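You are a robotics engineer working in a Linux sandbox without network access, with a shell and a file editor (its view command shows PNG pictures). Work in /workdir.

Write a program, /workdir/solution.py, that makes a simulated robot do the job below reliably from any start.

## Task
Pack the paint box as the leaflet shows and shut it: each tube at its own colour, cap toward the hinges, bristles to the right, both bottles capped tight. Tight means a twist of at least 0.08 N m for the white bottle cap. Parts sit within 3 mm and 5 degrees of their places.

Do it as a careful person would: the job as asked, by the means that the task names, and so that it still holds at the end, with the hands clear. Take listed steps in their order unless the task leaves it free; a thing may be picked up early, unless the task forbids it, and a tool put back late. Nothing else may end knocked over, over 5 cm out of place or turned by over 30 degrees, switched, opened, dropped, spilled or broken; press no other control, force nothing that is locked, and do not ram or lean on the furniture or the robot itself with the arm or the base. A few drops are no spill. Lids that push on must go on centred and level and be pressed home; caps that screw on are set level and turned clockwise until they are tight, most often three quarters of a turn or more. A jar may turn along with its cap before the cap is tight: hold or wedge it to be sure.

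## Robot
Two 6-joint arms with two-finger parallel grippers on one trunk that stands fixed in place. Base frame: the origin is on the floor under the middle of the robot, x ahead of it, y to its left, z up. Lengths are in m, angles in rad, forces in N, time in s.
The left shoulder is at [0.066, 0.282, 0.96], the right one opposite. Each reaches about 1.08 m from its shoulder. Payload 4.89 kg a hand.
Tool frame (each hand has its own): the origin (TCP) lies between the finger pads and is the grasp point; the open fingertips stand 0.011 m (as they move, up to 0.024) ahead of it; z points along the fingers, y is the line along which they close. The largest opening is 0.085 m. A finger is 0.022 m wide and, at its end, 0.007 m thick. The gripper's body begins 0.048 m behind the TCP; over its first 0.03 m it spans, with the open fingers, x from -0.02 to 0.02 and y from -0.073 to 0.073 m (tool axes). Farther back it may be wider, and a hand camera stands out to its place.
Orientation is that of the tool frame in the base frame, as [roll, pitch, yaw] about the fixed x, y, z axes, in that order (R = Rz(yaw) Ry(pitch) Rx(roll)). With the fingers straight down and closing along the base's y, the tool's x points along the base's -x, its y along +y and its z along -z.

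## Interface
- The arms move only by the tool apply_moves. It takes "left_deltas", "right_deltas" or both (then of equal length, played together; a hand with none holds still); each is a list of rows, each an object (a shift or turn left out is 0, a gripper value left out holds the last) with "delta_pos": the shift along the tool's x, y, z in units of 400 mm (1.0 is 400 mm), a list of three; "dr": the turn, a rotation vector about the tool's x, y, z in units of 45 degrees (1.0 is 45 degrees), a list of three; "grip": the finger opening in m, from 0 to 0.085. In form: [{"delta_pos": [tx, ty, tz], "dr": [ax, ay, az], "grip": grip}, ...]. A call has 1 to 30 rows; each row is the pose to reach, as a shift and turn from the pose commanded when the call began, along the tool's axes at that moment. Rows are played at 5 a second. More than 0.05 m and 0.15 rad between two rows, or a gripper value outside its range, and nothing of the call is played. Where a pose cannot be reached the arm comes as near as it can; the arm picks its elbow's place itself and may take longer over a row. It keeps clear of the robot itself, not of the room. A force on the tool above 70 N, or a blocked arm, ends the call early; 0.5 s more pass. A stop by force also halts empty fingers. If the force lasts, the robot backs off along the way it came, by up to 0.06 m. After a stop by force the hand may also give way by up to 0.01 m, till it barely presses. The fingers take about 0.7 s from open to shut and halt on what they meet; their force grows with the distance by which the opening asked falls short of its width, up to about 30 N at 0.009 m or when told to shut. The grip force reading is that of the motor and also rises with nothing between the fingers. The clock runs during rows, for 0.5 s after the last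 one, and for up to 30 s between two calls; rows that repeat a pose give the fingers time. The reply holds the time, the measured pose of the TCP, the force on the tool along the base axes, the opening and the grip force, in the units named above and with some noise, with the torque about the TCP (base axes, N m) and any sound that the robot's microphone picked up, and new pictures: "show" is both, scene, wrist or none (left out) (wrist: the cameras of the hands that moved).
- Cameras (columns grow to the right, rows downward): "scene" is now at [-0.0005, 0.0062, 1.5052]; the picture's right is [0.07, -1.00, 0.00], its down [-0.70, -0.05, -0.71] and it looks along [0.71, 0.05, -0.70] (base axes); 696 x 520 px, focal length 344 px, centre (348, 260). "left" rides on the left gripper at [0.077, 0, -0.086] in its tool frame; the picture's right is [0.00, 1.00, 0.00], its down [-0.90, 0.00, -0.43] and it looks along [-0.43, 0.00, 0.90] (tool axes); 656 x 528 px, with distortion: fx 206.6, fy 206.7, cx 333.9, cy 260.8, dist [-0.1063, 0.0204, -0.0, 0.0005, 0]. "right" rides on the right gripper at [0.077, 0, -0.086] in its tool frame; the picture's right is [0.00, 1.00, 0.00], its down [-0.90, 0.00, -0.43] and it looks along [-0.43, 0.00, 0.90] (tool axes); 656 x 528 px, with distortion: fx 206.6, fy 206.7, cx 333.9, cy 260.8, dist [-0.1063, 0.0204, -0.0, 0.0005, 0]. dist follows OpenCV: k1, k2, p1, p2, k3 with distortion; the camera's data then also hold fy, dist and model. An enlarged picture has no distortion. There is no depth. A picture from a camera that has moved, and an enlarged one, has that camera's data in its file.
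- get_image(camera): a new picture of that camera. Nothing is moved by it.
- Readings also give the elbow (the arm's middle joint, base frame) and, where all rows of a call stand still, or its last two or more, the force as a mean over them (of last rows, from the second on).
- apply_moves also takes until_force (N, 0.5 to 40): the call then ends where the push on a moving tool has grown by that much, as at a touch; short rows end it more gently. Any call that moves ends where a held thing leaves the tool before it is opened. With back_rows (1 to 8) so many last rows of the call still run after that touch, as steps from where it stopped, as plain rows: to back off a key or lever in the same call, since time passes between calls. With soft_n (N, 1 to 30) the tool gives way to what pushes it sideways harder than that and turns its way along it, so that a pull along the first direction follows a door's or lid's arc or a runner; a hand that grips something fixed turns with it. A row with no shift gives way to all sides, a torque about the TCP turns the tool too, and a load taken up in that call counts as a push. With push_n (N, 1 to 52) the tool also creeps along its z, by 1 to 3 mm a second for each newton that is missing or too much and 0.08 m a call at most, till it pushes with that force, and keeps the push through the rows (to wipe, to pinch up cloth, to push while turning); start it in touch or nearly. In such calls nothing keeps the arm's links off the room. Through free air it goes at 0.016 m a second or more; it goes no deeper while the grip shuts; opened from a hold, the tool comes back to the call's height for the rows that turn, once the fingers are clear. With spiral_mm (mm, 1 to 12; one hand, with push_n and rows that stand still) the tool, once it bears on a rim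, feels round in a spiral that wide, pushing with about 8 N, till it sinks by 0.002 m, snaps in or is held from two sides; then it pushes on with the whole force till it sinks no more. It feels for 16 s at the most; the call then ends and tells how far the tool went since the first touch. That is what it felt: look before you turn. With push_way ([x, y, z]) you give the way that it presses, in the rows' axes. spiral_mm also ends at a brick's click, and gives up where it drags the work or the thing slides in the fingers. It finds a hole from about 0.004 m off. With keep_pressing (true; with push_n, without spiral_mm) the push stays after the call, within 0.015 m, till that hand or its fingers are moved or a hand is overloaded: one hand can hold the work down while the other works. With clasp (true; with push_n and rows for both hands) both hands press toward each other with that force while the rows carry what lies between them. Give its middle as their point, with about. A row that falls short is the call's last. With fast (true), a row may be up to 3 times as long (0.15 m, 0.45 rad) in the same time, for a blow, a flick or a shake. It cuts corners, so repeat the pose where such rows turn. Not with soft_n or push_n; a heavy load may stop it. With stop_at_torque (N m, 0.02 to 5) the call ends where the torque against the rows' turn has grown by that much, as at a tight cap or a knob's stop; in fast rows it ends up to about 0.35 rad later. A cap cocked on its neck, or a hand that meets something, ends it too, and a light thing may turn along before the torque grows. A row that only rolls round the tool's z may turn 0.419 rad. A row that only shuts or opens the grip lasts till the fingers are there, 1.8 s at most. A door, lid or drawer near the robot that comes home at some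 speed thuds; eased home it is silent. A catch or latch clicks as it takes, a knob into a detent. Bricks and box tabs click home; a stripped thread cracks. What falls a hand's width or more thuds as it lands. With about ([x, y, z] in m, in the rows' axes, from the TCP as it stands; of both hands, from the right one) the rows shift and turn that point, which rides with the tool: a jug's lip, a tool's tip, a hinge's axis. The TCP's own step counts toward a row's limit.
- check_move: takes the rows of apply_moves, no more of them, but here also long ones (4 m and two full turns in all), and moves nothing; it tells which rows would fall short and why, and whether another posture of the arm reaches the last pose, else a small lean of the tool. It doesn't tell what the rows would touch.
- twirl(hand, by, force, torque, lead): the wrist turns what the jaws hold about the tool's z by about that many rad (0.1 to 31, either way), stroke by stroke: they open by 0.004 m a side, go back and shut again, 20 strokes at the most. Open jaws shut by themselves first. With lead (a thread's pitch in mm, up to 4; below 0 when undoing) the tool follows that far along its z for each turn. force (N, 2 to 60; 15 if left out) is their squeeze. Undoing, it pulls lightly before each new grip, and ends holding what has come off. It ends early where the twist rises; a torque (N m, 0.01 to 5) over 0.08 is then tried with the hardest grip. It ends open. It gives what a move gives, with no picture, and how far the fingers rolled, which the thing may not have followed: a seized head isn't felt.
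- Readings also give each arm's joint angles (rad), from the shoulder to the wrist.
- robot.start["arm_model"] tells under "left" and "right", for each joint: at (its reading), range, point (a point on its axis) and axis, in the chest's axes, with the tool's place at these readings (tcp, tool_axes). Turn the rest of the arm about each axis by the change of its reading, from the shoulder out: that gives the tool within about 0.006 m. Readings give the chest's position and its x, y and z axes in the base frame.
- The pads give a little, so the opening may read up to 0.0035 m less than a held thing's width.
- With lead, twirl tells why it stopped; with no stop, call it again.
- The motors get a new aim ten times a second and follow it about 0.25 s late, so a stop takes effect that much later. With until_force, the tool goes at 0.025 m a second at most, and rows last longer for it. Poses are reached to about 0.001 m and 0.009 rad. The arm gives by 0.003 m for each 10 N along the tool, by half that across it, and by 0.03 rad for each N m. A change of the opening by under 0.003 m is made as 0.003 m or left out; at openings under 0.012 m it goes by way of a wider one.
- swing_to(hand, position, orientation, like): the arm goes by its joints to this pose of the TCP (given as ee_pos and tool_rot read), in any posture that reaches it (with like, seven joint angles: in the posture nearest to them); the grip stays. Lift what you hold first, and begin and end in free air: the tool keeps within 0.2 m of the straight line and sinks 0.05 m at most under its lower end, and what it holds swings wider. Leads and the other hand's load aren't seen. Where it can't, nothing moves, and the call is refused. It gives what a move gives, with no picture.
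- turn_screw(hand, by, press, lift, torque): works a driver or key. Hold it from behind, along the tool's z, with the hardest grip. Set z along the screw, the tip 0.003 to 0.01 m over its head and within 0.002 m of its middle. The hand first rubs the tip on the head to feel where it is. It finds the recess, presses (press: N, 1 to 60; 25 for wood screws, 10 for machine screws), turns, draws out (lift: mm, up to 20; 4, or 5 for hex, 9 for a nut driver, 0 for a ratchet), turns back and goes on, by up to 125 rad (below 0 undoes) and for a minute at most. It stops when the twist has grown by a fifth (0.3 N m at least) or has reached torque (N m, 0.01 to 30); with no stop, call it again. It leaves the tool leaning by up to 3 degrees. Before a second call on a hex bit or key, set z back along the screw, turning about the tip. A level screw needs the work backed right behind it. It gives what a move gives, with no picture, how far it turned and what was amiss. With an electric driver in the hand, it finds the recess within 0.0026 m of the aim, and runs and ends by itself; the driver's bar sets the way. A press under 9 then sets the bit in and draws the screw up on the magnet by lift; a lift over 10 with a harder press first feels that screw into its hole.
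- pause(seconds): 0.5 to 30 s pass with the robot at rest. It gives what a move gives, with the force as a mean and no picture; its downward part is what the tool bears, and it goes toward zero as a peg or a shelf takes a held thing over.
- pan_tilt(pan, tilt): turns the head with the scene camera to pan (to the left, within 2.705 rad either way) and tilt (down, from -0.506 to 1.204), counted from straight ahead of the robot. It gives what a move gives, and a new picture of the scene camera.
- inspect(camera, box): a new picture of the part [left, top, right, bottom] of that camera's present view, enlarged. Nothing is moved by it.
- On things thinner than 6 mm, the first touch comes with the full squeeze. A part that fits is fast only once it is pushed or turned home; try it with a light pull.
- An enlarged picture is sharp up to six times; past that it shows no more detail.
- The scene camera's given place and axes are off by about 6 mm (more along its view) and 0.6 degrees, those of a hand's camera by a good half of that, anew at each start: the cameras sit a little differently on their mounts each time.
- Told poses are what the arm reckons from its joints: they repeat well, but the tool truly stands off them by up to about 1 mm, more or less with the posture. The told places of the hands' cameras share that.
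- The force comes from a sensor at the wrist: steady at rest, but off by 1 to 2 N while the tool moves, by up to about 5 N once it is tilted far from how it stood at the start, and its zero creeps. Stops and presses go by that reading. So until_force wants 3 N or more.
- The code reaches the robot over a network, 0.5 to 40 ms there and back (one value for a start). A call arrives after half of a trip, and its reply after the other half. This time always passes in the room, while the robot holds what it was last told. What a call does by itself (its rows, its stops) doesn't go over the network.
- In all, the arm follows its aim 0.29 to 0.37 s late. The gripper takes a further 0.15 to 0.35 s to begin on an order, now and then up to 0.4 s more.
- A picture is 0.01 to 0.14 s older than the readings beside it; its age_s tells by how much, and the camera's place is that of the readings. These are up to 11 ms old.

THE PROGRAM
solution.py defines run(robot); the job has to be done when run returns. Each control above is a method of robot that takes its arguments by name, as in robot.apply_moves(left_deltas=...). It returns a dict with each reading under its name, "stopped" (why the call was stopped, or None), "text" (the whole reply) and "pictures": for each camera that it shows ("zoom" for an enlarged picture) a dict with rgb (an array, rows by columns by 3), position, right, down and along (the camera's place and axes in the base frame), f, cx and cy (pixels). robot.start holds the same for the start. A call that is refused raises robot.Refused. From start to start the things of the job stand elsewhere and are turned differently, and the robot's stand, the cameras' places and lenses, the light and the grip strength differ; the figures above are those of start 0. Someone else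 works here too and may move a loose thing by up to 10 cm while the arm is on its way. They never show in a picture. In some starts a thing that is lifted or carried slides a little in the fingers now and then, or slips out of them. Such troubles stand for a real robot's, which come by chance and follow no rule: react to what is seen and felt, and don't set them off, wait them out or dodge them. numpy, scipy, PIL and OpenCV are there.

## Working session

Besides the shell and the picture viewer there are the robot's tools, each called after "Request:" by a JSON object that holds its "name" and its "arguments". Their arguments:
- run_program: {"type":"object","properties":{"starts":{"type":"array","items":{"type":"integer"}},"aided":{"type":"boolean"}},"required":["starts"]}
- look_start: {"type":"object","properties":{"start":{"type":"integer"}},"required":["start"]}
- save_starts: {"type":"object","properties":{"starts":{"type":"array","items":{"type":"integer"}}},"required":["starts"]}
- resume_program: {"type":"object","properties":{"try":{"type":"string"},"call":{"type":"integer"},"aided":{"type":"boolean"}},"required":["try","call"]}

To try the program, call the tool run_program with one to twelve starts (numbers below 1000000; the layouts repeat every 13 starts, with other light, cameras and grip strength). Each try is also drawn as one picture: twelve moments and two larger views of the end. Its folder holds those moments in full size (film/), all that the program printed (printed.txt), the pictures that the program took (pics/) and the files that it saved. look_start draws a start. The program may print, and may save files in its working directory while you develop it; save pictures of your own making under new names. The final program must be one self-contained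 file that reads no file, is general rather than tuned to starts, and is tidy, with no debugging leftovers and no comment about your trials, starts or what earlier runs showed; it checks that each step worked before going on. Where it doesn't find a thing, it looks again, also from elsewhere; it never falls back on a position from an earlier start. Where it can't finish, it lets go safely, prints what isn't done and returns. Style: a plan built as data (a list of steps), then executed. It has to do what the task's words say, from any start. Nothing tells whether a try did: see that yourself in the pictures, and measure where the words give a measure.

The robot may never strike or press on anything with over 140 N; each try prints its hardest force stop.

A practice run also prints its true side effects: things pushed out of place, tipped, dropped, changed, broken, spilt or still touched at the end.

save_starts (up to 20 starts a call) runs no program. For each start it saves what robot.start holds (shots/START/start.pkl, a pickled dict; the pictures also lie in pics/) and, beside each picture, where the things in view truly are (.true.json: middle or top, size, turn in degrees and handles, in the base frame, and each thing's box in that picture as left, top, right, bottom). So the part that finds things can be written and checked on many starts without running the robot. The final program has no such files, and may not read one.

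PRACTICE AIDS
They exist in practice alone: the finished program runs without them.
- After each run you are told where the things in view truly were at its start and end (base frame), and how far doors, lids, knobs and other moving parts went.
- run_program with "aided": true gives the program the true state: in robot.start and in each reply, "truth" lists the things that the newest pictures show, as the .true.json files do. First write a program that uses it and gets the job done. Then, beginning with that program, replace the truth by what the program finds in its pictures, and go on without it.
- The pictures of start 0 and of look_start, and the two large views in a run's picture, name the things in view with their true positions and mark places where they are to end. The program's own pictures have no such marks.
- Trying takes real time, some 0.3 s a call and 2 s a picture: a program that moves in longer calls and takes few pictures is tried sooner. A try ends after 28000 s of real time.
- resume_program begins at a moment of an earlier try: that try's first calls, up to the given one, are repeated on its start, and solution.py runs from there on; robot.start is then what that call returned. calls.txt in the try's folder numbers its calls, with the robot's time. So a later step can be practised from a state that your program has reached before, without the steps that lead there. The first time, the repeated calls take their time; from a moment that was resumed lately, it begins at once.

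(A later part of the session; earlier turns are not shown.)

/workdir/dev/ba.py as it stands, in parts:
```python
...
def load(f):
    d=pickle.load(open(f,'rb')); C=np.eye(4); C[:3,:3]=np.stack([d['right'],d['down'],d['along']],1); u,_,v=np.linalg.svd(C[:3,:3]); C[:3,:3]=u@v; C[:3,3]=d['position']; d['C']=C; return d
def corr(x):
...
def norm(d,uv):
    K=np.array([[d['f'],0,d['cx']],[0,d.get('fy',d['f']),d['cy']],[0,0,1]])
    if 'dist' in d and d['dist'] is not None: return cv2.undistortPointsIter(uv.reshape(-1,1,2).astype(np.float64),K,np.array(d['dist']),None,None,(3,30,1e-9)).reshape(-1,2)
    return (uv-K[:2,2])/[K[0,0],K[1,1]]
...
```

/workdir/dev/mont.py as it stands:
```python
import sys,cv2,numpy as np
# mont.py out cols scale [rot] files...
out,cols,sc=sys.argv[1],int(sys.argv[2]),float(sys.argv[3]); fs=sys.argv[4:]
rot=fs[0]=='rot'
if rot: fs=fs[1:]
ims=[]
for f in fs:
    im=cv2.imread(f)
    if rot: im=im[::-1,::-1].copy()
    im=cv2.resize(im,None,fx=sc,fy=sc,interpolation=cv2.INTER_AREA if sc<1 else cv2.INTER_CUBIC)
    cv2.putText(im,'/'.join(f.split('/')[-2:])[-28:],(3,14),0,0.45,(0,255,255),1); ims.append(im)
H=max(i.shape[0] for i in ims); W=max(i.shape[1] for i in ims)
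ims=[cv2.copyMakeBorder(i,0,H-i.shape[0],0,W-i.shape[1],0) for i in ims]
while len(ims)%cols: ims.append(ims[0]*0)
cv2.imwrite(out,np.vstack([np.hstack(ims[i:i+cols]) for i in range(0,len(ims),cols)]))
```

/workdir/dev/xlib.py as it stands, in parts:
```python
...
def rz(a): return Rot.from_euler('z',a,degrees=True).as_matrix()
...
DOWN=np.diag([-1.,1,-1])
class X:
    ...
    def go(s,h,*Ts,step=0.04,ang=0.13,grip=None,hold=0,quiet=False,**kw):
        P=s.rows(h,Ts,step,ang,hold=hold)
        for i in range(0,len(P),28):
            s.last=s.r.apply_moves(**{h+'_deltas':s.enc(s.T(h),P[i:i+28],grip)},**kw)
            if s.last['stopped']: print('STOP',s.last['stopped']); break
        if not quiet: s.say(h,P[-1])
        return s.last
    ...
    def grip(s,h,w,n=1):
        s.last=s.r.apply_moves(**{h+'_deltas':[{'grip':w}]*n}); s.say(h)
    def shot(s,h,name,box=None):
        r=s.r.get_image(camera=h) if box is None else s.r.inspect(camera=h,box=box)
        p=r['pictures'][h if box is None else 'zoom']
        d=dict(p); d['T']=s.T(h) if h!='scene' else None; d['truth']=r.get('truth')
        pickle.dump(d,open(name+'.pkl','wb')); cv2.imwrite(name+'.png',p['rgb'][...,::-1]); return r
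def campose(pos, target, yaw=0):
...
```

View /workdir/tmp/a.png

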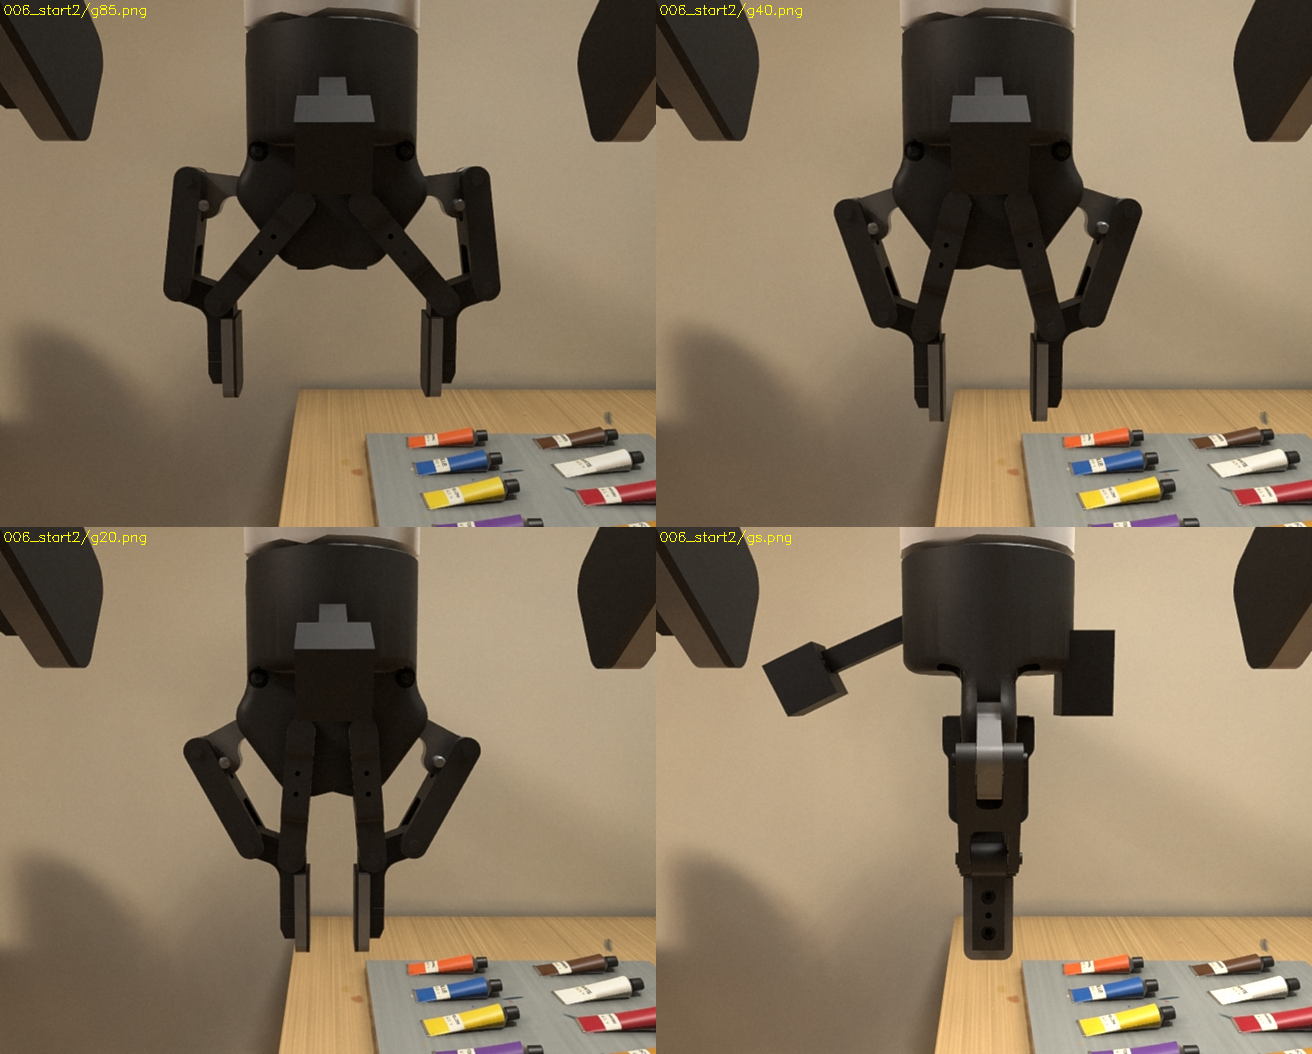

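```bash
cd /workdir
mkdir -p src; cat > src/10_geom.py <<'E'
"""Pack the paint box as its leaflet shows, and shut it.

Things are found by fitting their shapes to the pictures of the hand cameras. Grasps are chosen by
reach and clearance, and every step is checked by eye and by feel before the next one begins.
Shapes are written in mm; everything else is in m and rad, and poses are 4 x 4 matrices.
"""
import itertools

import cv2
import numpy as np
from scipy.optimize import least_squares
from scipy.spatial import ConvexHull
from scipy.spatial.transform import Rotation

MM = 0.001
DEG = np.pi / 180
UP = np.array([0.0, 0.0, 1.0])


# ---------------------------------------------------------------------------------- geometry

def pose(position=(0, 0, 0), axes=np.eye(3)):
    T = np.eye(4)
    T[:3, :3], T[:3, 3] = axes, position
    return T


def shift(x=0.0, y=0.0, z=0.0):
    return pose((x, y, z))


def turn(axis, angle):
    return pose(axes=Rotation.from_euler(axis, angle).as_matrix())


def nudge(six):
    """The pose of a shift followed by a rotation vector."""
    return pose(six[:3], Rotation.from_rotvec(six[3:6]).as_matrix())


def six_of(T):
    return np.r_[T[:3, 3], Rotation.from_matrix(T[:3, :3]).as_rotvec()]


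def inv(T):
    return pose(-T[:3, :3].T @ T[:3, 3], T[:3, :3].T)


def apply(T, points):
    return np.asarray(points) @ T[:3, :3].T + T[:3, 3]


def unit(v):
    return v / np.maximum(np.linalg.norm(v, axis=-1, keepdims=True), 1e-12)


def gap(A, B):
    """Distance and angle between two poses."""
    six = six_of(inv(A) @ B)
    return np.linalg.norm(six[:3]), np.linalg.norm(six[3:])


def heading(T):
    return np.arctan2(T[1, 0], T[0, 0])


class Solid:
    """A convex body of one colour, given by its corners in mm."""

    def __init__(self, corners, colour=None):
        hull = ConvexHull(np.asarray(corners, float) * MM)
        self.corners, self.colour = hull.points[hull.vertices], colour
        self.planes = hull.equations[np.unique(hull.equations.round(6), axis=0, return_index=True)[1]]
        self.edges = []
        for face, others in enumerate(hull.neighbors):
            for corner, other in enumerate(others):
                normals = hull.equations[[face, other], :3]
                if other > face and normals[0] @ normals[1] < 0.99999:
                    self.edges.append(np.r_[hull.points[np.delete(hull.simplices[face], corner)], normals])


def block(xs, ys, zs, colour=None):
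    return Solid(list(itertools.product(xs, ys, zs)), colour)


def ring(axis, at, half_a, half_b=None, sides=24):
    """The corners of an ellipse round an axis (0, 1 or 2), at a place along that axis."""
    angles = np.arange(sides) * 2 * np.pi / sides
    flat = np.c_[half_a * np.cos(angles), (half_a if half_b is None else half_b) * np.sin(angles)]
    return np.insert(flat, axis, at, axis=1)


def lathe(axis, colour, *sections):
    return Solid(np.vstack([ring(axis, *section) for section in sections]), colour)


def spread(start, end, spacing):
    count = max(1, int(round(np.linalg.norm(end - start) / spacing)))
    return start + (end - start) * ((np.arange(count) + 0.5) / count)[:, None]


class Shape:
    """A rigid thing made of convex solids, with sample points along its edges."""

    def __init__(self, solids, spacing=2 * MM):
        self.solids = solids
        self.corners = np.vstack([solid.corners for solid in solids])
        self.planes = np.vstack([solid.planes for solid in solids])
        self.first = np.cumsum([0] + [len(solid.planes) for solid in solids[:-1]])
        self.low = np.array([solid.corners.min(0) for solid in solids])
        self.high = np.array([solid.corners.max(0) for solid in solids])
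        rows = [np.r_[point, unit(edge[1] - edge[0]), edge[2], edge[3], index]
                for index, solid in enumerate(solids) for edge in solid.edges
                for point in spread(edge[0], edge[1], spacing)]
        self.points, self.tangents, self.side_a, self.side_b, owner = np.split(np.array(rows), [3, 6, 9, 12], axis=1)
        self.owner = owner[:, 0].astype(int)
        self.crease = np.sum(self.side_a * self.side_b, axis=1) < np.cos(28 * DEG)

    def cast(self, eye, rays):
        """For rays from one point: how far along each the shape is met, on which solid, and its normal there."""
        reach, which, normal = np.full(len(rays), np.inf), np.full(len(rays), -1), np.zeros((len(rays), 3))
        ways = unit(rays)
        for index, solid in enumerate(self.solids):
            middle = (self.low[index] + self.high[index]) / 2 - eye
            radius = np.linalg.norm(self.high[index] - self.low[index]) / 2
            near = np.flatnonzero(middle @ middle - np.maximum(ways @ middle, 0) ** 2 < radius ** 2)
            if len(near) == 0:
                continue
            slope = rays[near] @ solid.planes[:, :3].T
            slope[np.abs(slope) < 1e-12] = 1e-12
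            at = -(solid.planes[:, :3] @ eye + solid.planes[:, 3]) / slope
            entries = np.where(slope < 0, at, -np.inf)
            enter, leave = entries.max(1), np.where(slope > 0, at, np.inf).min(1)
            met = (enter < leave) & (enter > 0) & (enter < reach[near])
            reach[near[met]], which[near[met]] = enter[met], index
            normal[near[met]] = solid.planes[entries[met].argmax(1), :3]
        return reach, which, normal

    def clearance(self, points, limit=0.02):
        """About how far each point is outside the shape (negative inside), counted up to a limit."""
        result = np.full(len(points), limit)
        low, high = points.min(0) - limit, points.max(0) + limit
        for index in np.flatnonzero(np.all((self.high > low) & (self.low < high), axis=1)):
            planes = self.solids[index].planes
            result = np.minimum(result, (points @ planes[:, :3].T + planes[:, 3]).max(1))
        return result
E
cat > dev/m0.py <<'E'
def make_box():
    W,L='walnut','beech'
    S=[block((-160,160),(-102,102),(0,6),W), block((-160,160),(-102,-94),(0,38),W), block((-160,160),(94,102),(0,38),W),
       block((-160,-152),(-102,102),(0,38),W), block((152,160),(-102,102),(0,38),W), block((-152,152),(-14,-2),(6,24),L)]
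    for i in range(9): S.append(block((-145+36.25*i-1.5,-145+36.25*i+1.5),(-2,94),(6,12),L))
    for s in (-1,1):
        xs=(s*146,s*152)
        S+=[block(xs,(0,6),(20,33),L),block(xs,(20,26),(20,33),L),block(xs,(0,26),(18,24),L)]
    for x in (6.5,15.5):
        for ys in ((-22,-14),(-94,-86)): S.append(block((x-2,x+2),ys,(6,31),L))
    for x in (-124.5,-67):
        S.append(block((x-3,x+3),(-94,-14),(6,26),L))
        for ys in ((-22,-14),(-48,-33),(-75,-60),(-94,-86)): S.append(block((x-3,x+3),ys,(6,31),L))
    z=(6,17.5)
    S+=[block((18,152),(-37.5,-14),z,L),block((18,152),(-94,-70.5),z,L),block((18,23.5),(-94,-14),z,L),block((56.5,67.5),(-94,-14),z,L),block((100.5,114),(-94,-14),z,L),block((147,152),(-94,-14),z,L)]
    R=ring(2,0,16.5)[:,:2]
    for a,b in zip(R,np.roll(R,1,0)):
        S.append(Solid([(p[0]+40,p[1]-54,h) for p in (a,b,a*16.6/abs(a).max(),b*16.6/abs(b).max()) for h in z],L))
    return Shape(S)
E
cat > src/30_vision.py <<'E'


# ---------------------------------------------------------------------------------- pictures

class View:
    """An enlarged picture with its camera, and with what hides things in it."""

    def __init__(self, picture, camera, screens=()):
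        self.rgb, self.camera, self.screens = picture['rgb'], camera, list(screens)
        self.f, self.centre = picture['f'], np.array([picture['cx'], picture['cy']]) - 0.5
        self.size = np.array(self.rgb.shape[1::-1])
        self.tones = cv2.GaussianBlur(np.sqrt(self.rgb.astype(np.float32) + 4), (0, 0), 0.9)

    def project(self, points, camera=None):
        local = apply(inv(self.camera if camera is None else camera), points)
        return local[..., :2] / np.maximum(local[..., 2:], 1e-3) * self.f + self.centre

    def rays(self, pixels):
        flat = (np.asarray(pixels, float) - self.centre) / self.f
        return np.concatenate([flat, np.ones_like(flat[..., :1])], axis=-1) @ self.camera[:3, :3].T

    def lift(self, pixels, height):
        """Where the rays through these pixels come down to a height."""
        rays = self.rays(pixels)
        return self.camera[:3, 3] + rays * (height - self.camera[2, 3]) / np.minimum(rays[..., 2:], -1e-3)

    def inside(self, pixels, border=3):
        return np.all((pixels > border) & (pixels < self.size - 1 - border), axis=-1)

    def open_to(self, points, but=None):
        """Which points are in the picture and behind none of its screens."""
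        free = self.inside(self.project(points))
        for shape, T in self.screens:
            if shape is not but and free.any():
                eye = apply(inv(T), self.camera[:3, 3])
                free[free] = shape.cast(eye, apply(inv(T), points[free]) - eye)[0] > 0.997
        return free


def sample(image, pixels):
    pixels = pixels.astype(np.float32)
    return cv2.remap(image, pixels[..., 0], pixels[..., 1], cv2.INTER_LINEAR, borderMode=cv2.BORDER_REPLICATE)


def outline(view, shape, T, most=1500, screened=True):
    """The edge points of a shape that should show in a view: their indices, pixels and normals in the picture."""
    eye = apply(inv(T), view.camera[:3, 3])
    rays = shape.points - eye
    face_a, face_b = np.sum(rays * shape.side_a, axis=1) < 0, np.sum(rays * shape.side_b, axis=1) < 0
    index = np.flatnonzero((face_a != face_b) | (face_a & shape.crease))
    index = index[view.inside(view.project(apply(T, shape.points[index])))]
    index = index[::1 + len(index) // (3 * most)]
    rays, across = rays[index], unit(np.cross(rays[index], shape.tangents[index])) * 0.25 * MM
    length = np.linalg.norm(rays, axis=1)
    reach, which, normal = (np.stack(np.split(found, 2)) for found in shape.cast(eye, np.r_[rays + across, rays - across]))
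    depth = (np.minimum(reach, 9) - 1) * length
    colours = np.array([solid.colour for solid in shape.solids] + ['nothing'])[which]
    differs = (colours[0] != colours[1]) | (np.sum(normal[0] * normal[1], axis=1) < 0.88)
    keep = (depth.min(0) > -2.5 * MM) & (depth.max(0) > -0.6 * MM) & (which.max(0) >= 0)
    keep &= differs | (np.abs(depth[0] - depth[1]) > 3 * MM)
    if screened and keep.any():
        keep[keep] = view.open_to(apply(T, shape.points[index[keep]]), but=shape)
    index, across = index[keep], across[keep]
    pixels = view.project(apply(T, shape.points[index]))
    along = unit(view.project(apply(T, shape.points[index] + shape.tangents[index] * MM)) - pixels)
    normals = along[:, ::-1] * (1, -1)
    ahead = view.project(apply(T, shape.points[index] + across)) - pixels
    return index, pixels, normals * np.sign(np.sum(normals * ahead, axis=1))[:, None], colours[:, keep]


def match(view, shape, T, reach, most=1500):
    """Pair a shape's edge points with the nearest clear edges of a view, up to `reach` m away."""
    index, pixels, normals, _ = outline(view, shape, T, most)
    if len(index) == 0:
        return index, pixels, normals, np.zeros(0)
    depth = apply(inv(view.camera) @ T, shape.points[index])[:, 2]
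    span = max(2.5, reach * view.f / np.median(depth))
    steps = np.arange(-np.ceil(span) - 2, np.ceil(span) + 3)
    line = pixels[:, None] + steps[:, None] * normals[:, None]
    aside = normals[:, None, ::-1] * (1.5, -1.5)
    tones = (sample(view.tones, line) + sample(view.tones, line + aside) + sample(view.tones, line - aside)) / 3
    slope = np.linalg.norm(tones[:, 2:] - tones[:, :-2], axis=2) / 2
    peak = (slope[:, 1:-1] >= slope[:, :-2]) & (slope[:, 1:-1] > slope[:, 2:])
    merit = peak * np.sqrt(slope[:, 1:-1]) * np.exp(-0.7 * (steps[2:-2] / span) ** 2)
    best, rows = merit.argmax(1) + 1, np.arange(len(index))
    before, top, after = (slope[rows, best + k] for k in (-1, 0, 1))
    offset = steps[best + 1] + np.clip(0.5 * (before - after) / np.minimum(before - 2 * top + after, -1e-6), -1, 1)
    weight = np.clip((top - 0.06) / 0.25, 0, 1) * (merit.max(1) > 0)
    return index, pixels + offset[:, None] * normals, normals, weight
E
cat > dev/meas.py <<'E'
import pickle,glob,sys
exec(open('src/10_geom.py').read()); exec(open('src/30_vision.py').read())
def loadv(f,screens=()):
    d=pickle.load(open(f,'rb')); R=Rotation.from_matrix(np.stack([d['right'],d['down'],d['along']],1)).as_matrix()
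    v=View(d,pose(d['position'],R),screens); v.told=v.camera.copy(); v.name=f; return v
MOUNT=pose((0.077,0,-0.086),Rotation.from_matrix(np.stack([[0,1,0],[-0.9026,0,-0.4305],[-0.4305,0,0.9026]],1)).as_matrix())
FING=Shape([block((-13,13),(s*40,s*60),(-40,13),'k') for s in (-1,1)])
def draw(v,items,name=None,sc=1):
    im=cv2.resize(v.rgb[...,::-1],None,fx=sc,fy=sc,interpolation=cv2.INTER_CUBIC).copy()
    for shape,T in items:
        for p in outline(v,shape,T)[1]: cv2.circle(im,tuple(np.round((p+0.5)*sc-0.5).astype(int)),0 if sc==1 else 1,(0,255,0),-1)
    if name: cv2.imwrite(name,im)
    return im
def joint(V,shape,T,reaches=(3,2,1.2,0.8,0.6),free=True,x=None):
    x=np.zeros(13+6*len(V)) if x is None else x
    cam=lambda x,i:V[i].told@nudge(x[6:12])@nudge(x[13+6*i:19+6*i])
    sig=np.r_[[1e-2,1e-2,1e-5,1e-5,1e-5,.1],[3e-3]*3,[6e-3]*3,1e-5,([3e-4]*3+[1e-3]*3)*len(V)]
    if not free: sig[13:]=1e-6
    for r in reaches:
        for i,v in enumerate(V): v.camera=cam(x,i); v.screens=[(FING,v.camera@inv(MOUNT))]
        M=[match(v,shape,T@nudge(x[:6]),r*MM) for v in V]
        for it in range(3):
            def res(x,only=None):
                return [np.sum((v.project(apply(T@nudge(x[:6]),shape.points[m[0]]),cam(x,i))-m[1])*m[2],1) for i,(v,m) in enumerate(zip(V,M))]
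            r0=np.concatenate(res(x)); w=np.concatenate([m[3] for m in M])/(1+(r0/(r*1.0))**2)**2*0.3
            J=np.stack([(np.concatenate(res(x+np.eye(len(x))[k]*1e-6))-r0)/1e-6 for k in range(len(x))],1)
            x=x-np.linalg.solve(J.T@(J*w[:,None])+np.diag(sig**-2.),J.T@(r0*w)+x/sig**2)
    for i,v in enumerate(V): v.camera=cam(x,i)
    print('obj',(x[:3]*1000).round(2),np.degrees(x[3:6]).round(2),'eye',(x[6:9]*1000).round(2),np.degrees(x[9:12]).round(3),'med',np.median(abs(r0)).round(2))
    return x,T@nudge(x[:6])
def edge_report(V,shape,T,reach=1.2,sel=None,thr=0.25):
    rows={}
    for k,v in enumerate(V):
        idx,tp,n,w=match(v,shape,T,reach*MM,most=5000); P=shape.points[idx]
        r=np.sum((tp-v.project(apply(T,P)))*n,1)
        J=np.stack([np.sum((v.project(apply(T,P+e*MM))-v.project(apply(T,P)))*n,1) for e in np.eye(3)],1)
        for i in range(len(idx)):
            t=shape.tangents[idx[i]]; ax=np.argmax(abs(t))
            if abs(t[ax])<0.999 or w[i]<0.3: continue
            key=(shape.owner[idx[i]],ax,tuple(np.delete((P[i]*1000).round(1),ax))); rows.setdefault(key,[]).append(np.r_[np.delete(J[i],ax),r[i],k])
    for key in sorted(rows):
        if sel is not None and key[0] not in sel: continue
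        A=np.array(rows[key]); B=np.array([np.median(A[A[:,3]==k],0) for k in set(A[:,3]) if (A[:,3]==k).sum()>=2])
        if len(B)<3: continue
        s=np.zeros(2)
        for it in range(8):
            w=1/(1+((B[:,:2]@s-B[:,2])/(0.7 if it else 9))**2); H=B[:,:2].T@(B[:,:2]*w[:,None])+np.eye(2)*0.3; s=np.linalg.solve(H,B[:,:2].T@(B[:,2]*w))
        nm=np.delete(np.array(list('xyz')),key[1]); sd=np.sqrt(np.diag(np.linalg.inv(H)))*0.6
        if abs(s).max()>thr: print(key[0],' '.join('%s %.1f%+.1f(%.1f)'%(nm[j],key[2][j],s[j],sd[j]) for j in range(2)),'n',len(B),end=' | ')
    print()
E
cat > dev/t1.py <<'E'
exec(open('dev/meas.py').read()); exec(open('dev/m0.py').read())
import time
B=make_box(); T=pose((0.825,0.01,0.752))@turn('z',-90*DEG)
V=[loadv(f) for f in sorted(glob.glob('runs/005_start2/b[0-9][yz].pkl'))]
t=time.time(); x,T=joint(V,B,T); print(time.time()-t)
print((x[13:].reshape(-1,6)*[1000,1000,1000,57,57,57]).round(2)[::2])
edge_report(V,B,T,reach=1.5)
cv2.imwrite('tmp/a.png',np.vstack([np.hstack([draw(V[i],[(B,T)])[::-1,::-1] for i in r]) for r in ((0,2),(6,8))]))
E
python3 dev/t1.py
```

```text
obj [0.54 0.   0.  ] [0.   0.   0.06] eye [-0.47 -0.3   1.82] [-0.007  0.086 -0.158] med 0.66
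2.6887049674987793
[[ 0.32  0.09  0.29  0.    0.06  0.  ]
 [-0.23 -0.07  0.42  0.01 -0.04  0.03]
 [-0.31  0.12  0.07 -0.   -0.05  0.02]
 [ 0.09 -0.06 -0.15 -0.    0.02  0.02]
 [ 0.15 -0.18 -0.29  0.01  0.04 -0.02]
 [ 0.09 -0.21 -0.6   0.01 -0.01 -0.02]]
2 y 94.0+0.4(0.4) z 38.0-0.5(0.4) n 4 | 4 y -102.0-0.0(0.2) z 38.0-0.7(0.6) n 3 | 4 x 152.0+0.4(0.3) z 38.0-0.4(0.3) n 6 | 4 x 160.0+0.1(0.3) z 38.0-0.3(0.3) n 5 | 5 y -14.0+0.0(0.1) z 24.0-0.5(0.2) n 12 | 5 x -152.0-0.5(0.2) z 24.0-0.1(0.3) n 5 | 5 x 152.0+0.2(0.3) z 24.0+0.3(0.3) n 6 | 5 x -152.0-0.5(0.3) y -14.0+0.3(0.4) n 3 | 5 x 152.0+0.1(0.4) y -14.0+0.5(0.2) n 6 | 6 x -146.5+0.3(0.3) z 12.0+1.4(0.4) n 5 | 6 x -143.5-0.0(0.2) z 6.0-0.6(0.4) n 6 | 6 x -143.5+0.0(0.2) z 12.0+0.7(0.4) n 5 | 7 y 94.0+1.0(0.6) z 12.0+0.9(0.8) n 3 | 7 x -110.2+0.3(0.1) z 12.0+1.3(0.2) n 7 | 7 x -107.2-0.0(0.5) z 6.0-0.4(0.7) n 4 | 7 x -107.2+0.0(0.2) z 12.0+0.6(0.3) n 7 | 8 x -74.0+0.2(0.1) z 12.0+1.0(0.2) n 9 | 9 x -37.8-0.4(0.2) z 6.0+1.0(0.4) n 4 | 9 x -37.8+0.2(0.1) z 12.0+0.7(0.2) n 10 | 9 x -37.8+0.7(0.4) y 94.0-0.2(0.8) n 3 | 10 y 94.0+1.4(0.4) z 12.0+0.1(0.4) n 6 | 10 x -1.5-0.2(0.3) z 6.0+0.6(0.4) n 3 | 10 x -1.5+0.1(0.1) z 12.0+0.7(0.4) n 7 | 10 x 1.5-0.1(0.4) z 6.0-0.7(1.0) n 4 | 10 x -1.5+0.3(0.4) y 94.0-0.3(0.7) n 3 | 11 x 34.8-0.1(0.2) z 6.0+0.3(0.3) n 6 | 11 x 34.8+0.1(0.1) z 12.0+0.6(0.3) n 10 | 11 x 37.8-0.0(0.1) z 12.0+0.4(0.2) n 10 | 12 x 71.0+1.0(0.2) z 6.0-0.7(0.4) n 7 | 12 x 71.0+0.1(0.1) z 12.0+0.3(0.3) n 9 | 13 y 94.0+1.6(0.6) z 12.0+0.1(0.6) n 6 | 13 x 107.2+0.2(0.4) y 94.0+0.6(0.5) n 6 | 14 x 143.5-0.4(0.4) z 6.0+0.1(0.3) n 6 | 14 x 143.5-0.5(0.4) z 12.0+1.0(0.4) n 6 | 14 x 146.5+0.3(0.4) z 12.0-0.0(0.4) n 6 | 15 y 0.0-1.5(0.4) z 33.0-0.6(0.4) n 3 | 15 y 6.0+0.7(0.2) z 33.0+0.0(0.3) n 5 | 15 x -146.0-0.0(0.2) z 33.0-0.4(0.3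) n 6 | 15 x -152.0-0.7(0.2) y 0.0-1.2(0.2) n 5 | 15 x -146.0+0.0(0.2) y 0.0-1.6(0.1) n 6 | 15 x -146.0-0.4(0.2) y 6.0+0.7(0.2) n 5 | 16 y 20.0-0.5(0.2) z 33.0-0.3(0.3) n 6 | 16 x -152.0-0.3(0.2) y 20.0-0.3(0.2) n 4 | 16 x -146.0-0.2(0.2) y 20.0-0.5(0.2) n 6 | 16 x -146.0+0.2(0.2) y 26.0+0.8(0.2) n 5 | 17 x -152.0-0.4(0.3) z 24.0-1.9(0.4) n 5 | 17 x -146.0+0.4(0.4) z 18.0+0.5(0.5) n 5 | 17 x -146.0+0.1(0.3) z 24.0-1.8(0.6) n 5 | 17 x -152.0+0.3(1.0) y 0.0-0.9(0.2) n 3 | 17 x -146.0+0.2(1.0) y 0.0-1.5(0.2) n 3 | 17 x -146.0-0.0(0.3) y 26.0+1.4(0.7) n 3 | 18 y 0.0-1.8(0.2) z 33.0-0.3(0.4) n 4 | 18 y 6.0+0.8(0.2) z 33.0+0.3(0.4) n 5 | 18 x 152.0+0.2(0.4) z 33.0+0.3(0.3) n 5 | 18 x 146.0+0.2(0.7) y 0.0-0.9(0.3) n 5 | 18 x 146.0+0.1(0.7) y 6.0+0.7(0.3) n 5 | 18 x 152.0-0.7(0.8) y 0.0-1.1(0.3) n 5 | 19 y 20.0-0.3(0.3) z 33.0-0.7(0.4) n 5 | 19 x 146.0+0.3(0.6) z 33.0-0.4(0.4) n 4 | 19 x 152.0+0.2(0.4) z 33.0+0.4(0.3) n 5 | 19 x 146.0+0.3(0.7) y 20.0-0.4(0.3) n 5 | 19 x 146.0-0.7(0.9) y 26.0+1.7(0.4) n 4 | 19 x 152.0-0.1(0.9) y 20.0-0.3(0.4) n 5 | 20 x 146.0+1.3(0.5) z 18.0-0.1(0.5) n 5 | 20 x 146.0-1.7(0.5) z 24.0+0.6(0.4) n 5 | 20 x 152.0-0.0(0.4) z 24.0-1.5(0.3) n 5 | 20 x 146.0+0.0(0.8) y 0.0-0.9(0.3) n 3 | 20 x 146.0-0.7(0.9) y 26.0+1.8(0.4) n 3 | 20 x 152.0-0.4(0.9) y 0.0-1.0(0.3) n 3 | 21 y -22.0-0.1(0.2) z 6.0+0.6(0.4) n 7 | 21 y -22.0-0.0(0.1) z 31.0-1.4(0.3) n 10 | 21 y -14.0-0.1(0.1) z 31.0-1.0(0.2) n 10 | 21 x 4.5-1.5(0.3) z 6.0+0.5(0.4) n 4 | 21 x 4.5-0.9(0.1) z 31.0+0.9(0.3) n 9 | 21 x 8.5-0.5(0.2) z 6.0+0.3(0.7) n 4 | 21 x 8.5-0.2(0.1) z 31.0-0.7(0.2) n 10 | 21 x 4.5-0.6(0.1) y -22.0-0.3(0.1) n 9 | 21 x 4.5-1.0(0.7) y -14.0-0.4(0.5) n 5 | 21 x 8.5-0.4(0.1) y -22.0+0.1(0.1) n 10 | 21 x 8.5-0.7(0.4) y -14.0+0.1(0.7) n 4 | 22 y -94.0+0.4(0.3) z 31.0+0.1(0.7) n 3 | 22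 y -86.0-0.0(0.2) z 31.0-1.1(0.5) n 6 | 22 x 4.5-0.4(0.2) z 31.0+0.0(0.3) n 5 | 22 x 8.5-0.2(0.1) z 31.0-0.5(0.3) n 6 | 22 x 4.5-0.6(0.4) y -86.0+0.1(0.2) n 4 | 22 x 8.5-0.4(0.2) y -86.0+0.1(0.1) n 5 | 23 y -22.0+0.1(0.2) z 6.0+0.4(0.3) n 5 | 23 y -22.0-0.1(0.1) z 31.0-1.0(0.3) n 9 | 23 y -14.0-0.1(0.1) z 31.0-0.6(0.4) n 10 | 23 x 13.5-1.0(0.6) z 6.0+0.5(0.5) n 3 | 23 x 13.5-0.7(0.1) z 31.0-0.7(0.2) n 8 | 23 x 17.5+0.0(0.1) z 31.0-0.9(0.2) n 10 | 23 x 13.5-0.5(0.1) y -22.0-0.2(0.1) n 10 | 23 x 13.5-0.4(0.7) y -14.0-0.1(0.4) n 3 | 24 y -86.0-0.1(0.3) z 6.0+0.4(1.0) n 3 | 24 y -86.0+0.4(0.1) z 31.0+0.4(0.2) n 6 | 24 x 13.5-0.6(0.1) z 31.0+0.1(0.3) n 4 | 24 x 17.5-0.0(0.1) z 31.0-0.5(0.3) n 5 | 24 x 13.5-0.9(0.2) y -86.0-0.1(0.2) n 4 | 25 x -127.5-0.5(0.2) z 26.0+1.2(0.2) n 4 | 25 x -121.5+0.3(0.1) z 26.0-0.3(0.2) n 6 | 26 y -22.0-0.7(0.1) z 31.0-0.2(0.3) n 6 | 26 x -127.5+0.0(0.4) z 31.0+1.9(0.5) n 6 | 26 x -121.5+0.1(0.1) z 31.0-0.5(0.2) n 6 | 26 x -127.5-0.5(0.2) y -22.0+0.5(0.3) n 4 | 26 x -121.5+0.3(0.1) y -22.0-1.1(0.1) n 6 | 27 y -48.0-0.9(0.1) z 31.0-0.0(0.3) n 6 | 27 y -33.0-0.4(0.1) z 31.0+0.0(0.3) n 6 | 27 x -127.5-0.3(0.2) z 31.0+1.6(0.2) n 5 | 27 x -121.5+0.3(0.2) z 31.0-0.2(0.2) n 6 | 27 x -121.5+0.4(0.1) y -48.0-0.7(0.1) n 6 | 27 x -121.5+0.6(0.1) y -33.0+0.0(0.1) n 5 | 28 y -75.0+0.1(0.1) z 31.0+0.3(0.3) n 6 | 28 y -60.0+0.6(0.1) z 31.0+0.2(0.2) n 6 | 28 x -127.5-1.0(0.7) z 31.0+0.9(0.8) n 3 | 28 x -121.5+0.3(0.1) z 31.0-0.2(0.2) n 6 | 28 x -127.5+0.7(0.2) y -75.0+0.5(0.2) n 3 | 28 x -127.5-0.3(0.3) y -60.0-0.3(0.2) n 3 | 29 y -86.0+0.7(0.1) z 31.0+0.2(0.2) n 5 | 29 x -121.5+0.2(0.3) z 6.0+0.3(0.5) n 4 | 29 x -121.5+0.2(0.3) z 31.0-0.4(0.4) n 4 | 29 x -121.5-0.3(0.3) y -86.0-0.1(0.1) n 4 | 30 x -70.0+0.9(0.2) z 6.0-2.0(0.3) n 4 | 30 x -70.0-0.7(0.1) z 26.0+1.0(0.1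) n 7 | 30 x -64.0-0.3(0.4) z 6.0-0.3(0.7) n 4 | 30 x -64.0-0.1(0.1) z 26.0-0.7(0.2) n 9 | 30 x -70.0-0.4(0.2) y -14.0-0.1(0.4) n 4 | 30 x -64.0+0.4(0.2) y -14.0-0.0(0.1) n 5 | 31 y -22.0-0.6(0.1) z 31.0-0.3(0.2) n 9 | 31 y -14.0-0.5(0.1) z 31.0+0.9(0.3) n 9 | 31 x -70.0+0.2(0.1) z 6.0-1.2(0.3) n 4 | 31 x -70.0-1.7(0.2) z 31.0-0.0(0.2) n 4 | 31 x -64.0-0.4(0.4) z 6.0-0.3(0.7) n 4 | 31 x -64.0-0.2(0.1) z 31.0-0.7(0.2) n 9 | 31 x -70.0-0.5(0.1) y -22.0+0.0(0.2) n 7 | 31 x -70.0-0.5(0.2) y -14.0+0.8(0.4) n 4 | 31 x -64.0-0.4(0.1) y -22.0-0.6(0.1) n 8 | 32 y -48.0-0.8(0.1) z 31.0-0.1(0.2) n 9 | 32 y -33.0-0.4(0.1) z 31.0+0.2(0.2) n 9 | 32 x -70.0+0.6(0.2) z 6.0-1.7(0.3) n 4 | 32 x -70.0-1.7(0.1) z 31.0-0.0(0.1) n 5 | 32 x -64.0-0.3(0.4) z 6.0-0.3(0.7) n 4 | 32 x -64.0-0.2(0.1) z 31.0-0.7(0.2) n 9 | 32 x -70.0-0.5(0.1) y -48.0-0.1(0.2) n 6 | 32 x -70.0-0.4(0.2) y -33.0-0.0(0.3) n 4 | 32 x -64.0-0.4(0.1) y -48.0-0.6(0.1) n 9 | 33 y -75.0+0.3(0.1) z 31.0-0.1(0.2) n 8 | 33 y -60.0+0.5(0.1) z 31.0+0.2(0.2) n 8 | 33 x -70.0+0.9(0.2) z 6.0-0.6(0.9) n 3 | 33 x -70.0-1.2(0.2) z 31.0+1.3(0.2) n 3 | 33 x -64.0-0.1(0.1) z 31.0-0.5(0.2) n 8 | 33 x -70.0+0.4(0.4) y -75.0+1.1(0.4) n 4 | 33 x -70.0-0.6(0.2) y -60.0-0.4(0.2) n 5 | 33 x -64.0-0.8(0.3) y -75.0-0.2(0.2) n 8 | 33 x -64.0+0.1(0.3) y -60.0+0.6(0.1) n 5 | 34 y -86.0+0.6(0.1) z 31.0+0.1(0.2) n 6 | 34 x -64.0-0.4(0.3) z 6.0-0.4(0.7) n 4 | 34 x -64.0-0.2(0.1) z 31.0-0.8(0.3) n 5 | 34 x -70.0-0.4(0.8) y -86.0+0.2(0.7) n 3 | 34 x -64.0-0.4(0.2) y -86.0+0.4(0.2) n 4 | 35 y -14.0-0.3(0.1) z 17.5+0.7(0.3) n 9 | 35 x 18.0-0.5(0.1) z 17.5+0.0(0.2) n 10 | 35 x 152.0+0.2(0.3) z 17.5+0.8(0.3) n 6 | 36 y -94.0+0.2(0.3) z 17.5+0.7(0.8) n 4 | 36 y -70.5-0.2(0.2) z 6.0+0.3(1.0) n 3 | 36 y -70.5-0.0(0.1) z 17.5+0.5(0.3) n 10 | 36 x 18.0+0.1(0.4) z 6.0-0.4(1.0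) n 3 | 36 x 18.0-0.4(0.1) z 17.5+0.0(0.2) n 9 | 36 x 152.0+0.2(0.3) z 17.5+0.8(0.4) n 5 | 37 y -14.0+0.4(0.3) z 17.5-0.5(0.6) n 4 | 37 x 18.0-0.5(0.1) z 17.5-0.0(0.2) n 10 | 37 x 23.5+0.2(0.1) z 17.5+0.6(0.2) n 10 | 38 y -94.0+0.1(0.3) z 17.5+0.3(0.9) n 3 | 38 y -14.0-0.3(0.1) z 17.5+0.7(0.3) n 9 | 38 x 56.5+0.2(0.4) z 6.0+0.3(0.4) n 5 | 38 x 56.5+0.7(0.1) z 17.5+0.0(0.2) n 9 | 38 x 67.5-0.2(0.1) z 17.5+0.3(0.2) n 8 | 39 y -94.0+0.1(0.3) z 17.5+0.3(0.9) n 3 | 39 y -14.0-0.2(0.2) z 17.5+0.7(0.3) n 8 | 39 x 100.5-0.4(0.1) z 6.0+0.1(0.3) n 8 | 39 x 100.5-0.4(0.2) z 17.5+0.1(0.2) n 8 | 39 x 114.0-1.0(0.1) z 17.5+0.6(0.2) n 8 | 40 y -14.0-0.4(0.2) z 17.5+0.8(0.4) n 6 | 40 x 147.0-0.9(0.3) z 6.0+0.2(0.3) n 6 | 40 x 147.0-1.1(0.3) z 17.5-0.1(0.3) n 6 | 40 x 152.0+0.2(0.3) z 17.5+0.8(0.3) n 6 | 
```

View /workdir/tmp/a.png

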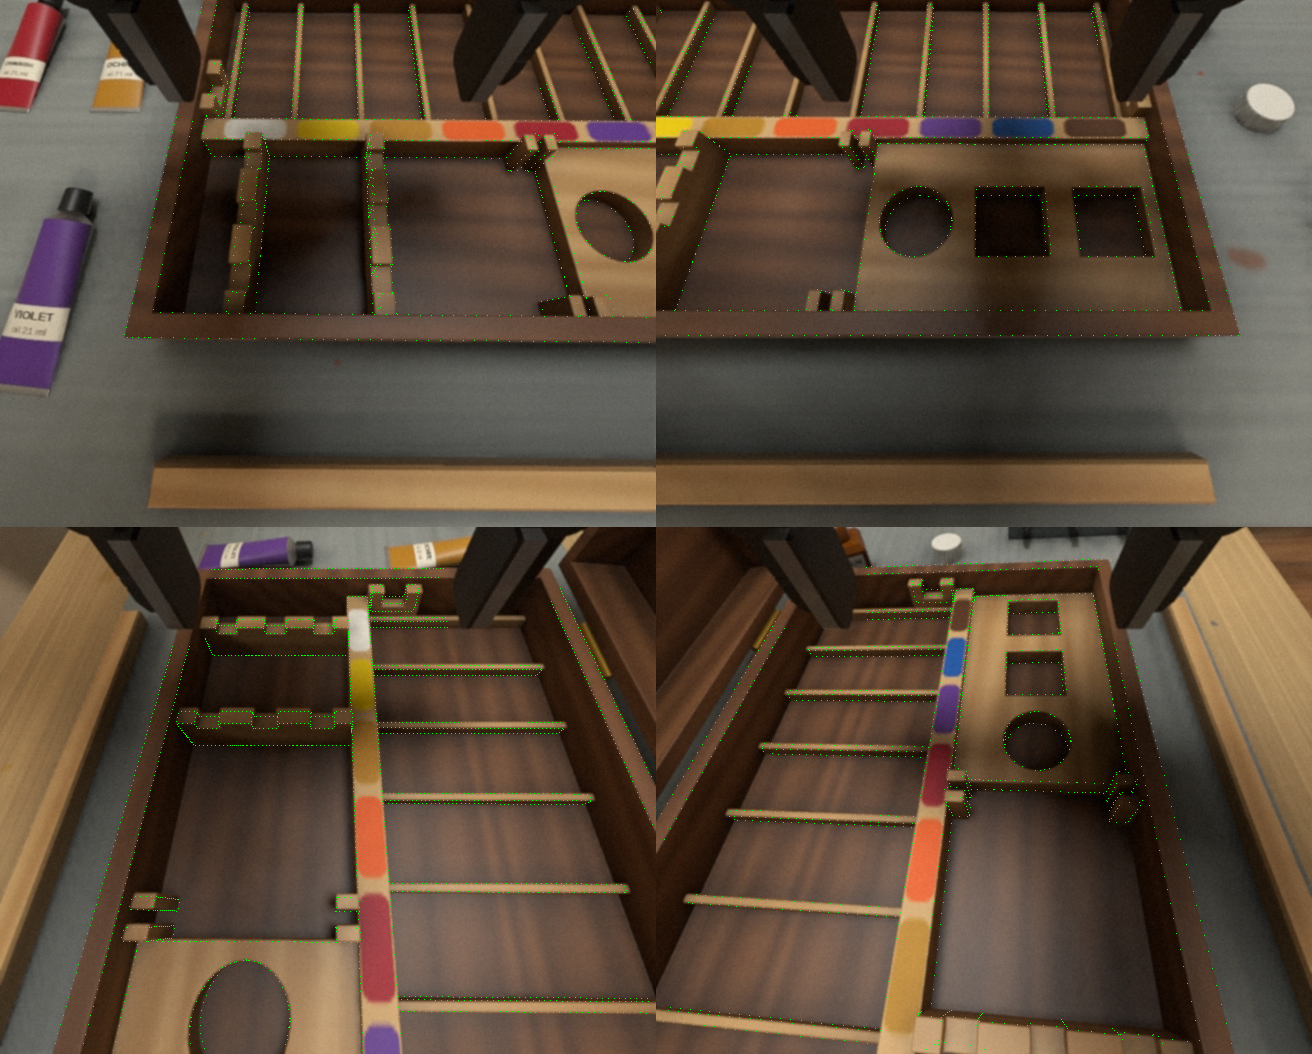

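```bash
cd /workdir; cat > dev/e1.py <<'E'
def zoomat(x,h,name,P,size):
    T=x.T(h); C=np.stack([[0,1,0],[-0.9026,0,-0.4305],[-0.4305,0,0.9026]],1)
    q=C.T@(T[:3,:3].T@(np.array(P)-T[:3,3])-[0.077,0,-0.086]); u,v=334+206*q[0]/q[2],261+206*q[1]/q[2]; r=max(55,206*size/q[2]/2)
    x.shot(h,name,[int(u-r),int(v-r*0.8),int(u+r),int(v+r*0.8)])
def orbit(x,h,name,P,size,views):
    for k,(yaw,el,d) in enumerate(views):
        P=np.array(P); c=P+d*(rz(yaw)@np.array([-np.cos(np.radians(el)),0,np.sin(np.radians(el))]))
        T=campose(c,P,yaw); U=x.T(h).copy(); U[2,3]=max(U[2,3],0.87); U2=T.copy(); U2[2,3]=max(U2[2,3],0.87)
        x.go(h,U,U2,T,hold=4,quiet=True,ang=0.145)
        zoomat(x,h,'%s%d'%(name,k),P,size)
def run(robot):
    x=X(robot)
    x.go('right',pose([0.62,-0.4,1.05],DOWN),quiet=True)
    orbit(x,'left','tube',[0.746,0.286,0.76],0.11,[(0,70,0.16),(-45,40,0.16),(-90,25,0.18),(-90,65,0.16),(-140,50,0.17),(60,45,0.16)])
    orbit(x,'left','lbox',[0.80,0.06,0.77],0.3,[(60,60,0.19),(0,65,0.19),(-80,55,0.19)])
    orbit(x,'left','lid',[0.92,0.1,0.89],0.36,[(-80,20,0.3),(-45,30,0.3),(0,20,0.3)])
    orbit(x,'left','bar',[0.677,0.14,0.76],0.08,[(0,40,0.16),(-90,30,0.16),(-45,60,0.16)])
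    x.go('left',pose([0.66,0.45,0.9],DOWN),hold=3,quiet=True)
    for w in (0.085,0.05,0.03,0.012):
        x.grip('left',w,4); x.shot('left','fl%d'%(w*1000),[334-120,200,334+120,392])
    x.go('left',pose([0.6,0.45,1.0],DOWN),quiet=True)
    orbit(x,'right','rbox',[0.80,-0.06,0.77],0.3,[(-60,60,0.19),(0,65,0.19),(80,55,0.19)])
    orbit(x,'right','bot',[0.914,-0.187,0.78],0.08,[(80,25,0.17),(40,50,0.16),(0,20,0.17)])
    orbit(x,'right','cap',[0.870,-0.314,0.758],0.05,[(0,35,0.16),(0,65,0.16),(70,50,0.16)])
    orbit(x,'right','dip',[0.817,-0.415,0.767],0.06,[(70,30,0.16),(0,70,0.16),(-70,50,0.16)])
    orbit(x,'right','div',[0.905,-0.385,0.767],0.10,[(-70,35,0.16),(0,60,0.16),(70,40,0.16)])
    orbit(x,'right','bru',[0.695,-0.295,0.768],0.17,[(70,40,0.18),(0,25,0.17),(0,70,0.17),(-70,50,0.18)])
    x.go('right',pose([0.70,-0.55,0.9],DOWN),hold=3,quiet=True)
    for w in (0.085,0.05,0.03,0.012):
        x.grip('right',w,4); x.shot('right','fr%d'%(w*1000),[334-120,200,334+120,392])
E
cat dev/xlib.py dev/e1.py > solution.py
```

```text
(no output)
```

Request:
{"name": "run_program", "arguments": {"starts": [2]}}

```text
start 2: the program crashed; ended at 22 s after 15 calls; force stops 0; side effects: none; picture: runs/007_start2/film.png
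truly, at the start (base frame, m): walnut paint box middle [0.825, 0.01, 0.771], turned -90.0 degrees; small white paint tube middle [0.886, 0.347, 0.758], turned -85.0 degrees; small yellow paint tube middle [0.746, 0.286, 0.758], turned -85.0 degrees; small ochre paint tube middle [0.886, 0.225, 0.758], turned -90.0 degrees; small orange paint tube middle [0.746, 0.408, 0.758], turned -95.0 degrees; small crimson paint tube middle [0.886, 0.286, 0.758], turned -95.0 degrees; small violet paint tube middle [0.746, 0.225, 0.758], turned -95.0 degrees; small blue paint tube middle [0.746, 0.347, 0.758], turned -90.0 degrees; small umber paint tube middle [0.886, 0.408, 0.758], turned -90.0 degrees; tube keeper bar middle [0.677, 0.01, 0.759], turned -90.0 degrees; box divider middle [0.905, -0.385, 0.767], turned -90.0 degrees; box dipper middle [0.817, -0.415, 0.767], turned 92.0 degrees; square medium bottle middle [0.914, -0.187, 0.777], turned -156.0 degrees; square medium bottle middle [1.005, -0.312, 0.765], turned 5.0 degrees; short black brush middle [0.695, -0.295, 0.768], turned -90.0 degrees; short black brush middle [0.735, -0.295, 0.768], turned -90.0 degrees
truly, at the end (base frame, m): walnut paint box middle [0.825, 0.01, 0.771], turned -90.0 degrees; small white paint tube middle [0.886, 0.347, 0.758], turned -85.0 degrees; small yellow paint tube middle [0.746, 0.286, 0.758], turned -85.0 degrees; small ochre paint tube middle [0.886, 0.225, 0.758], turned -90.0 degrees; small orange paint tube middle [0.746, 0.408, 0.758], turned -95.0 degrees; small crimson paint tube middle [0.886, 0.286, 0.758], turned -95.0 degrees; small violet paint tube middle [0.746, 0.225, 0.758], turned -95.0 degrees; small blue paint tube middle [0.746, 0.347, 0.758],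 turned -90.0 degrees; small umber paint tube middle [0.886, 0.408, 0.758], turned -90.0 degrees; tube keeper bar middle [0.677, 0.01, 0.759], turned -90.0 degrees; box divider middle [0.905, -0.385, 0.767], turned -90.0 degrees; box dipper middle [0.817, -0.415, 0.767], turned 92.0 degrees; square medium bottle middle [0.914, -0.187, 0.777], turned -156.0 degrees; square medium bottle middle [1.005, -0.312, 0.765], turned 5.0 degrees; short black brush middle [0.695, -0.295, 0.768], turned -90.0 degrees; short black brush middle [0.735, -0.295, 0.768], turned -90.0 degrees
Traceback (most recent call last):
  File "solution.py", line 72, in run
    orbit(x,'left','lbox',[0.80,0.06,0.77],0.3,[(60,60,0.19),(0,65,0.19),(-80,55,0.19)])
    ~~~~~^^^^^^^^^^^^^^^^^^^^^^^^^^^^^^^^^^^^^^^^^^^^^^^^^^^^^^^^^^^^^^^^^^^^^^^^^^^^^^^
  File "solution.py", line 67, in orbit
    zoomat(x,h,'%s%d'%(name,k),P,size)
    ~~~~~~^^^^^^^^^^^^^^^^^^^^^^^^^^^^
  File "solution.py", line 61, in zoomat
    x.shot(h,name,[int(u-r),int(v-r*0.8),int(u+r),int(v+r*0.8)])
    ~~~~~~^^^^^^^^^^^^^^^^^^^^^^^^^^^^^^^^^^^^^^^^^^^^^^^^^^^^^^
  File "solution.py", line 46, in shot
    r=s.r.get_image(camera=h) if box is None else s.r.inspect(camera=h,box=box)
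                                                  ~~~~~~~~~~~^^^^^^^^^^^^^^^^^^
Refused: 826 is not a number from 0 to 656
```

```bash
cd /workdir; R=runs/007_start2; python3 dev/mont.py tmp/a.png 4 0.6 rot $R/tube{0,2,3,4}.png $R/lid{0,1}.png $R/bar1.png $R/fl30.png $R/bot{0,1}.png $R/cap0.png $R/dip{0,1}.png $R/div0.png $R/bru{1,2}.png
```

```text
[ WARN:0@0.040] global loadsave.cpp:275 findDecoder imread_('runs/007_start2/lid0.png'): can't open/read file: check file path/integrity
Traceback (most recent call last):
  File "/workdir/dev/mont.py", line 9, in <module>
    if rot: im=im[::-1,::-1].copy()
               ~~^^^^^^^^^^^
TypeError: 'NoneType' object is not subscriptable
```

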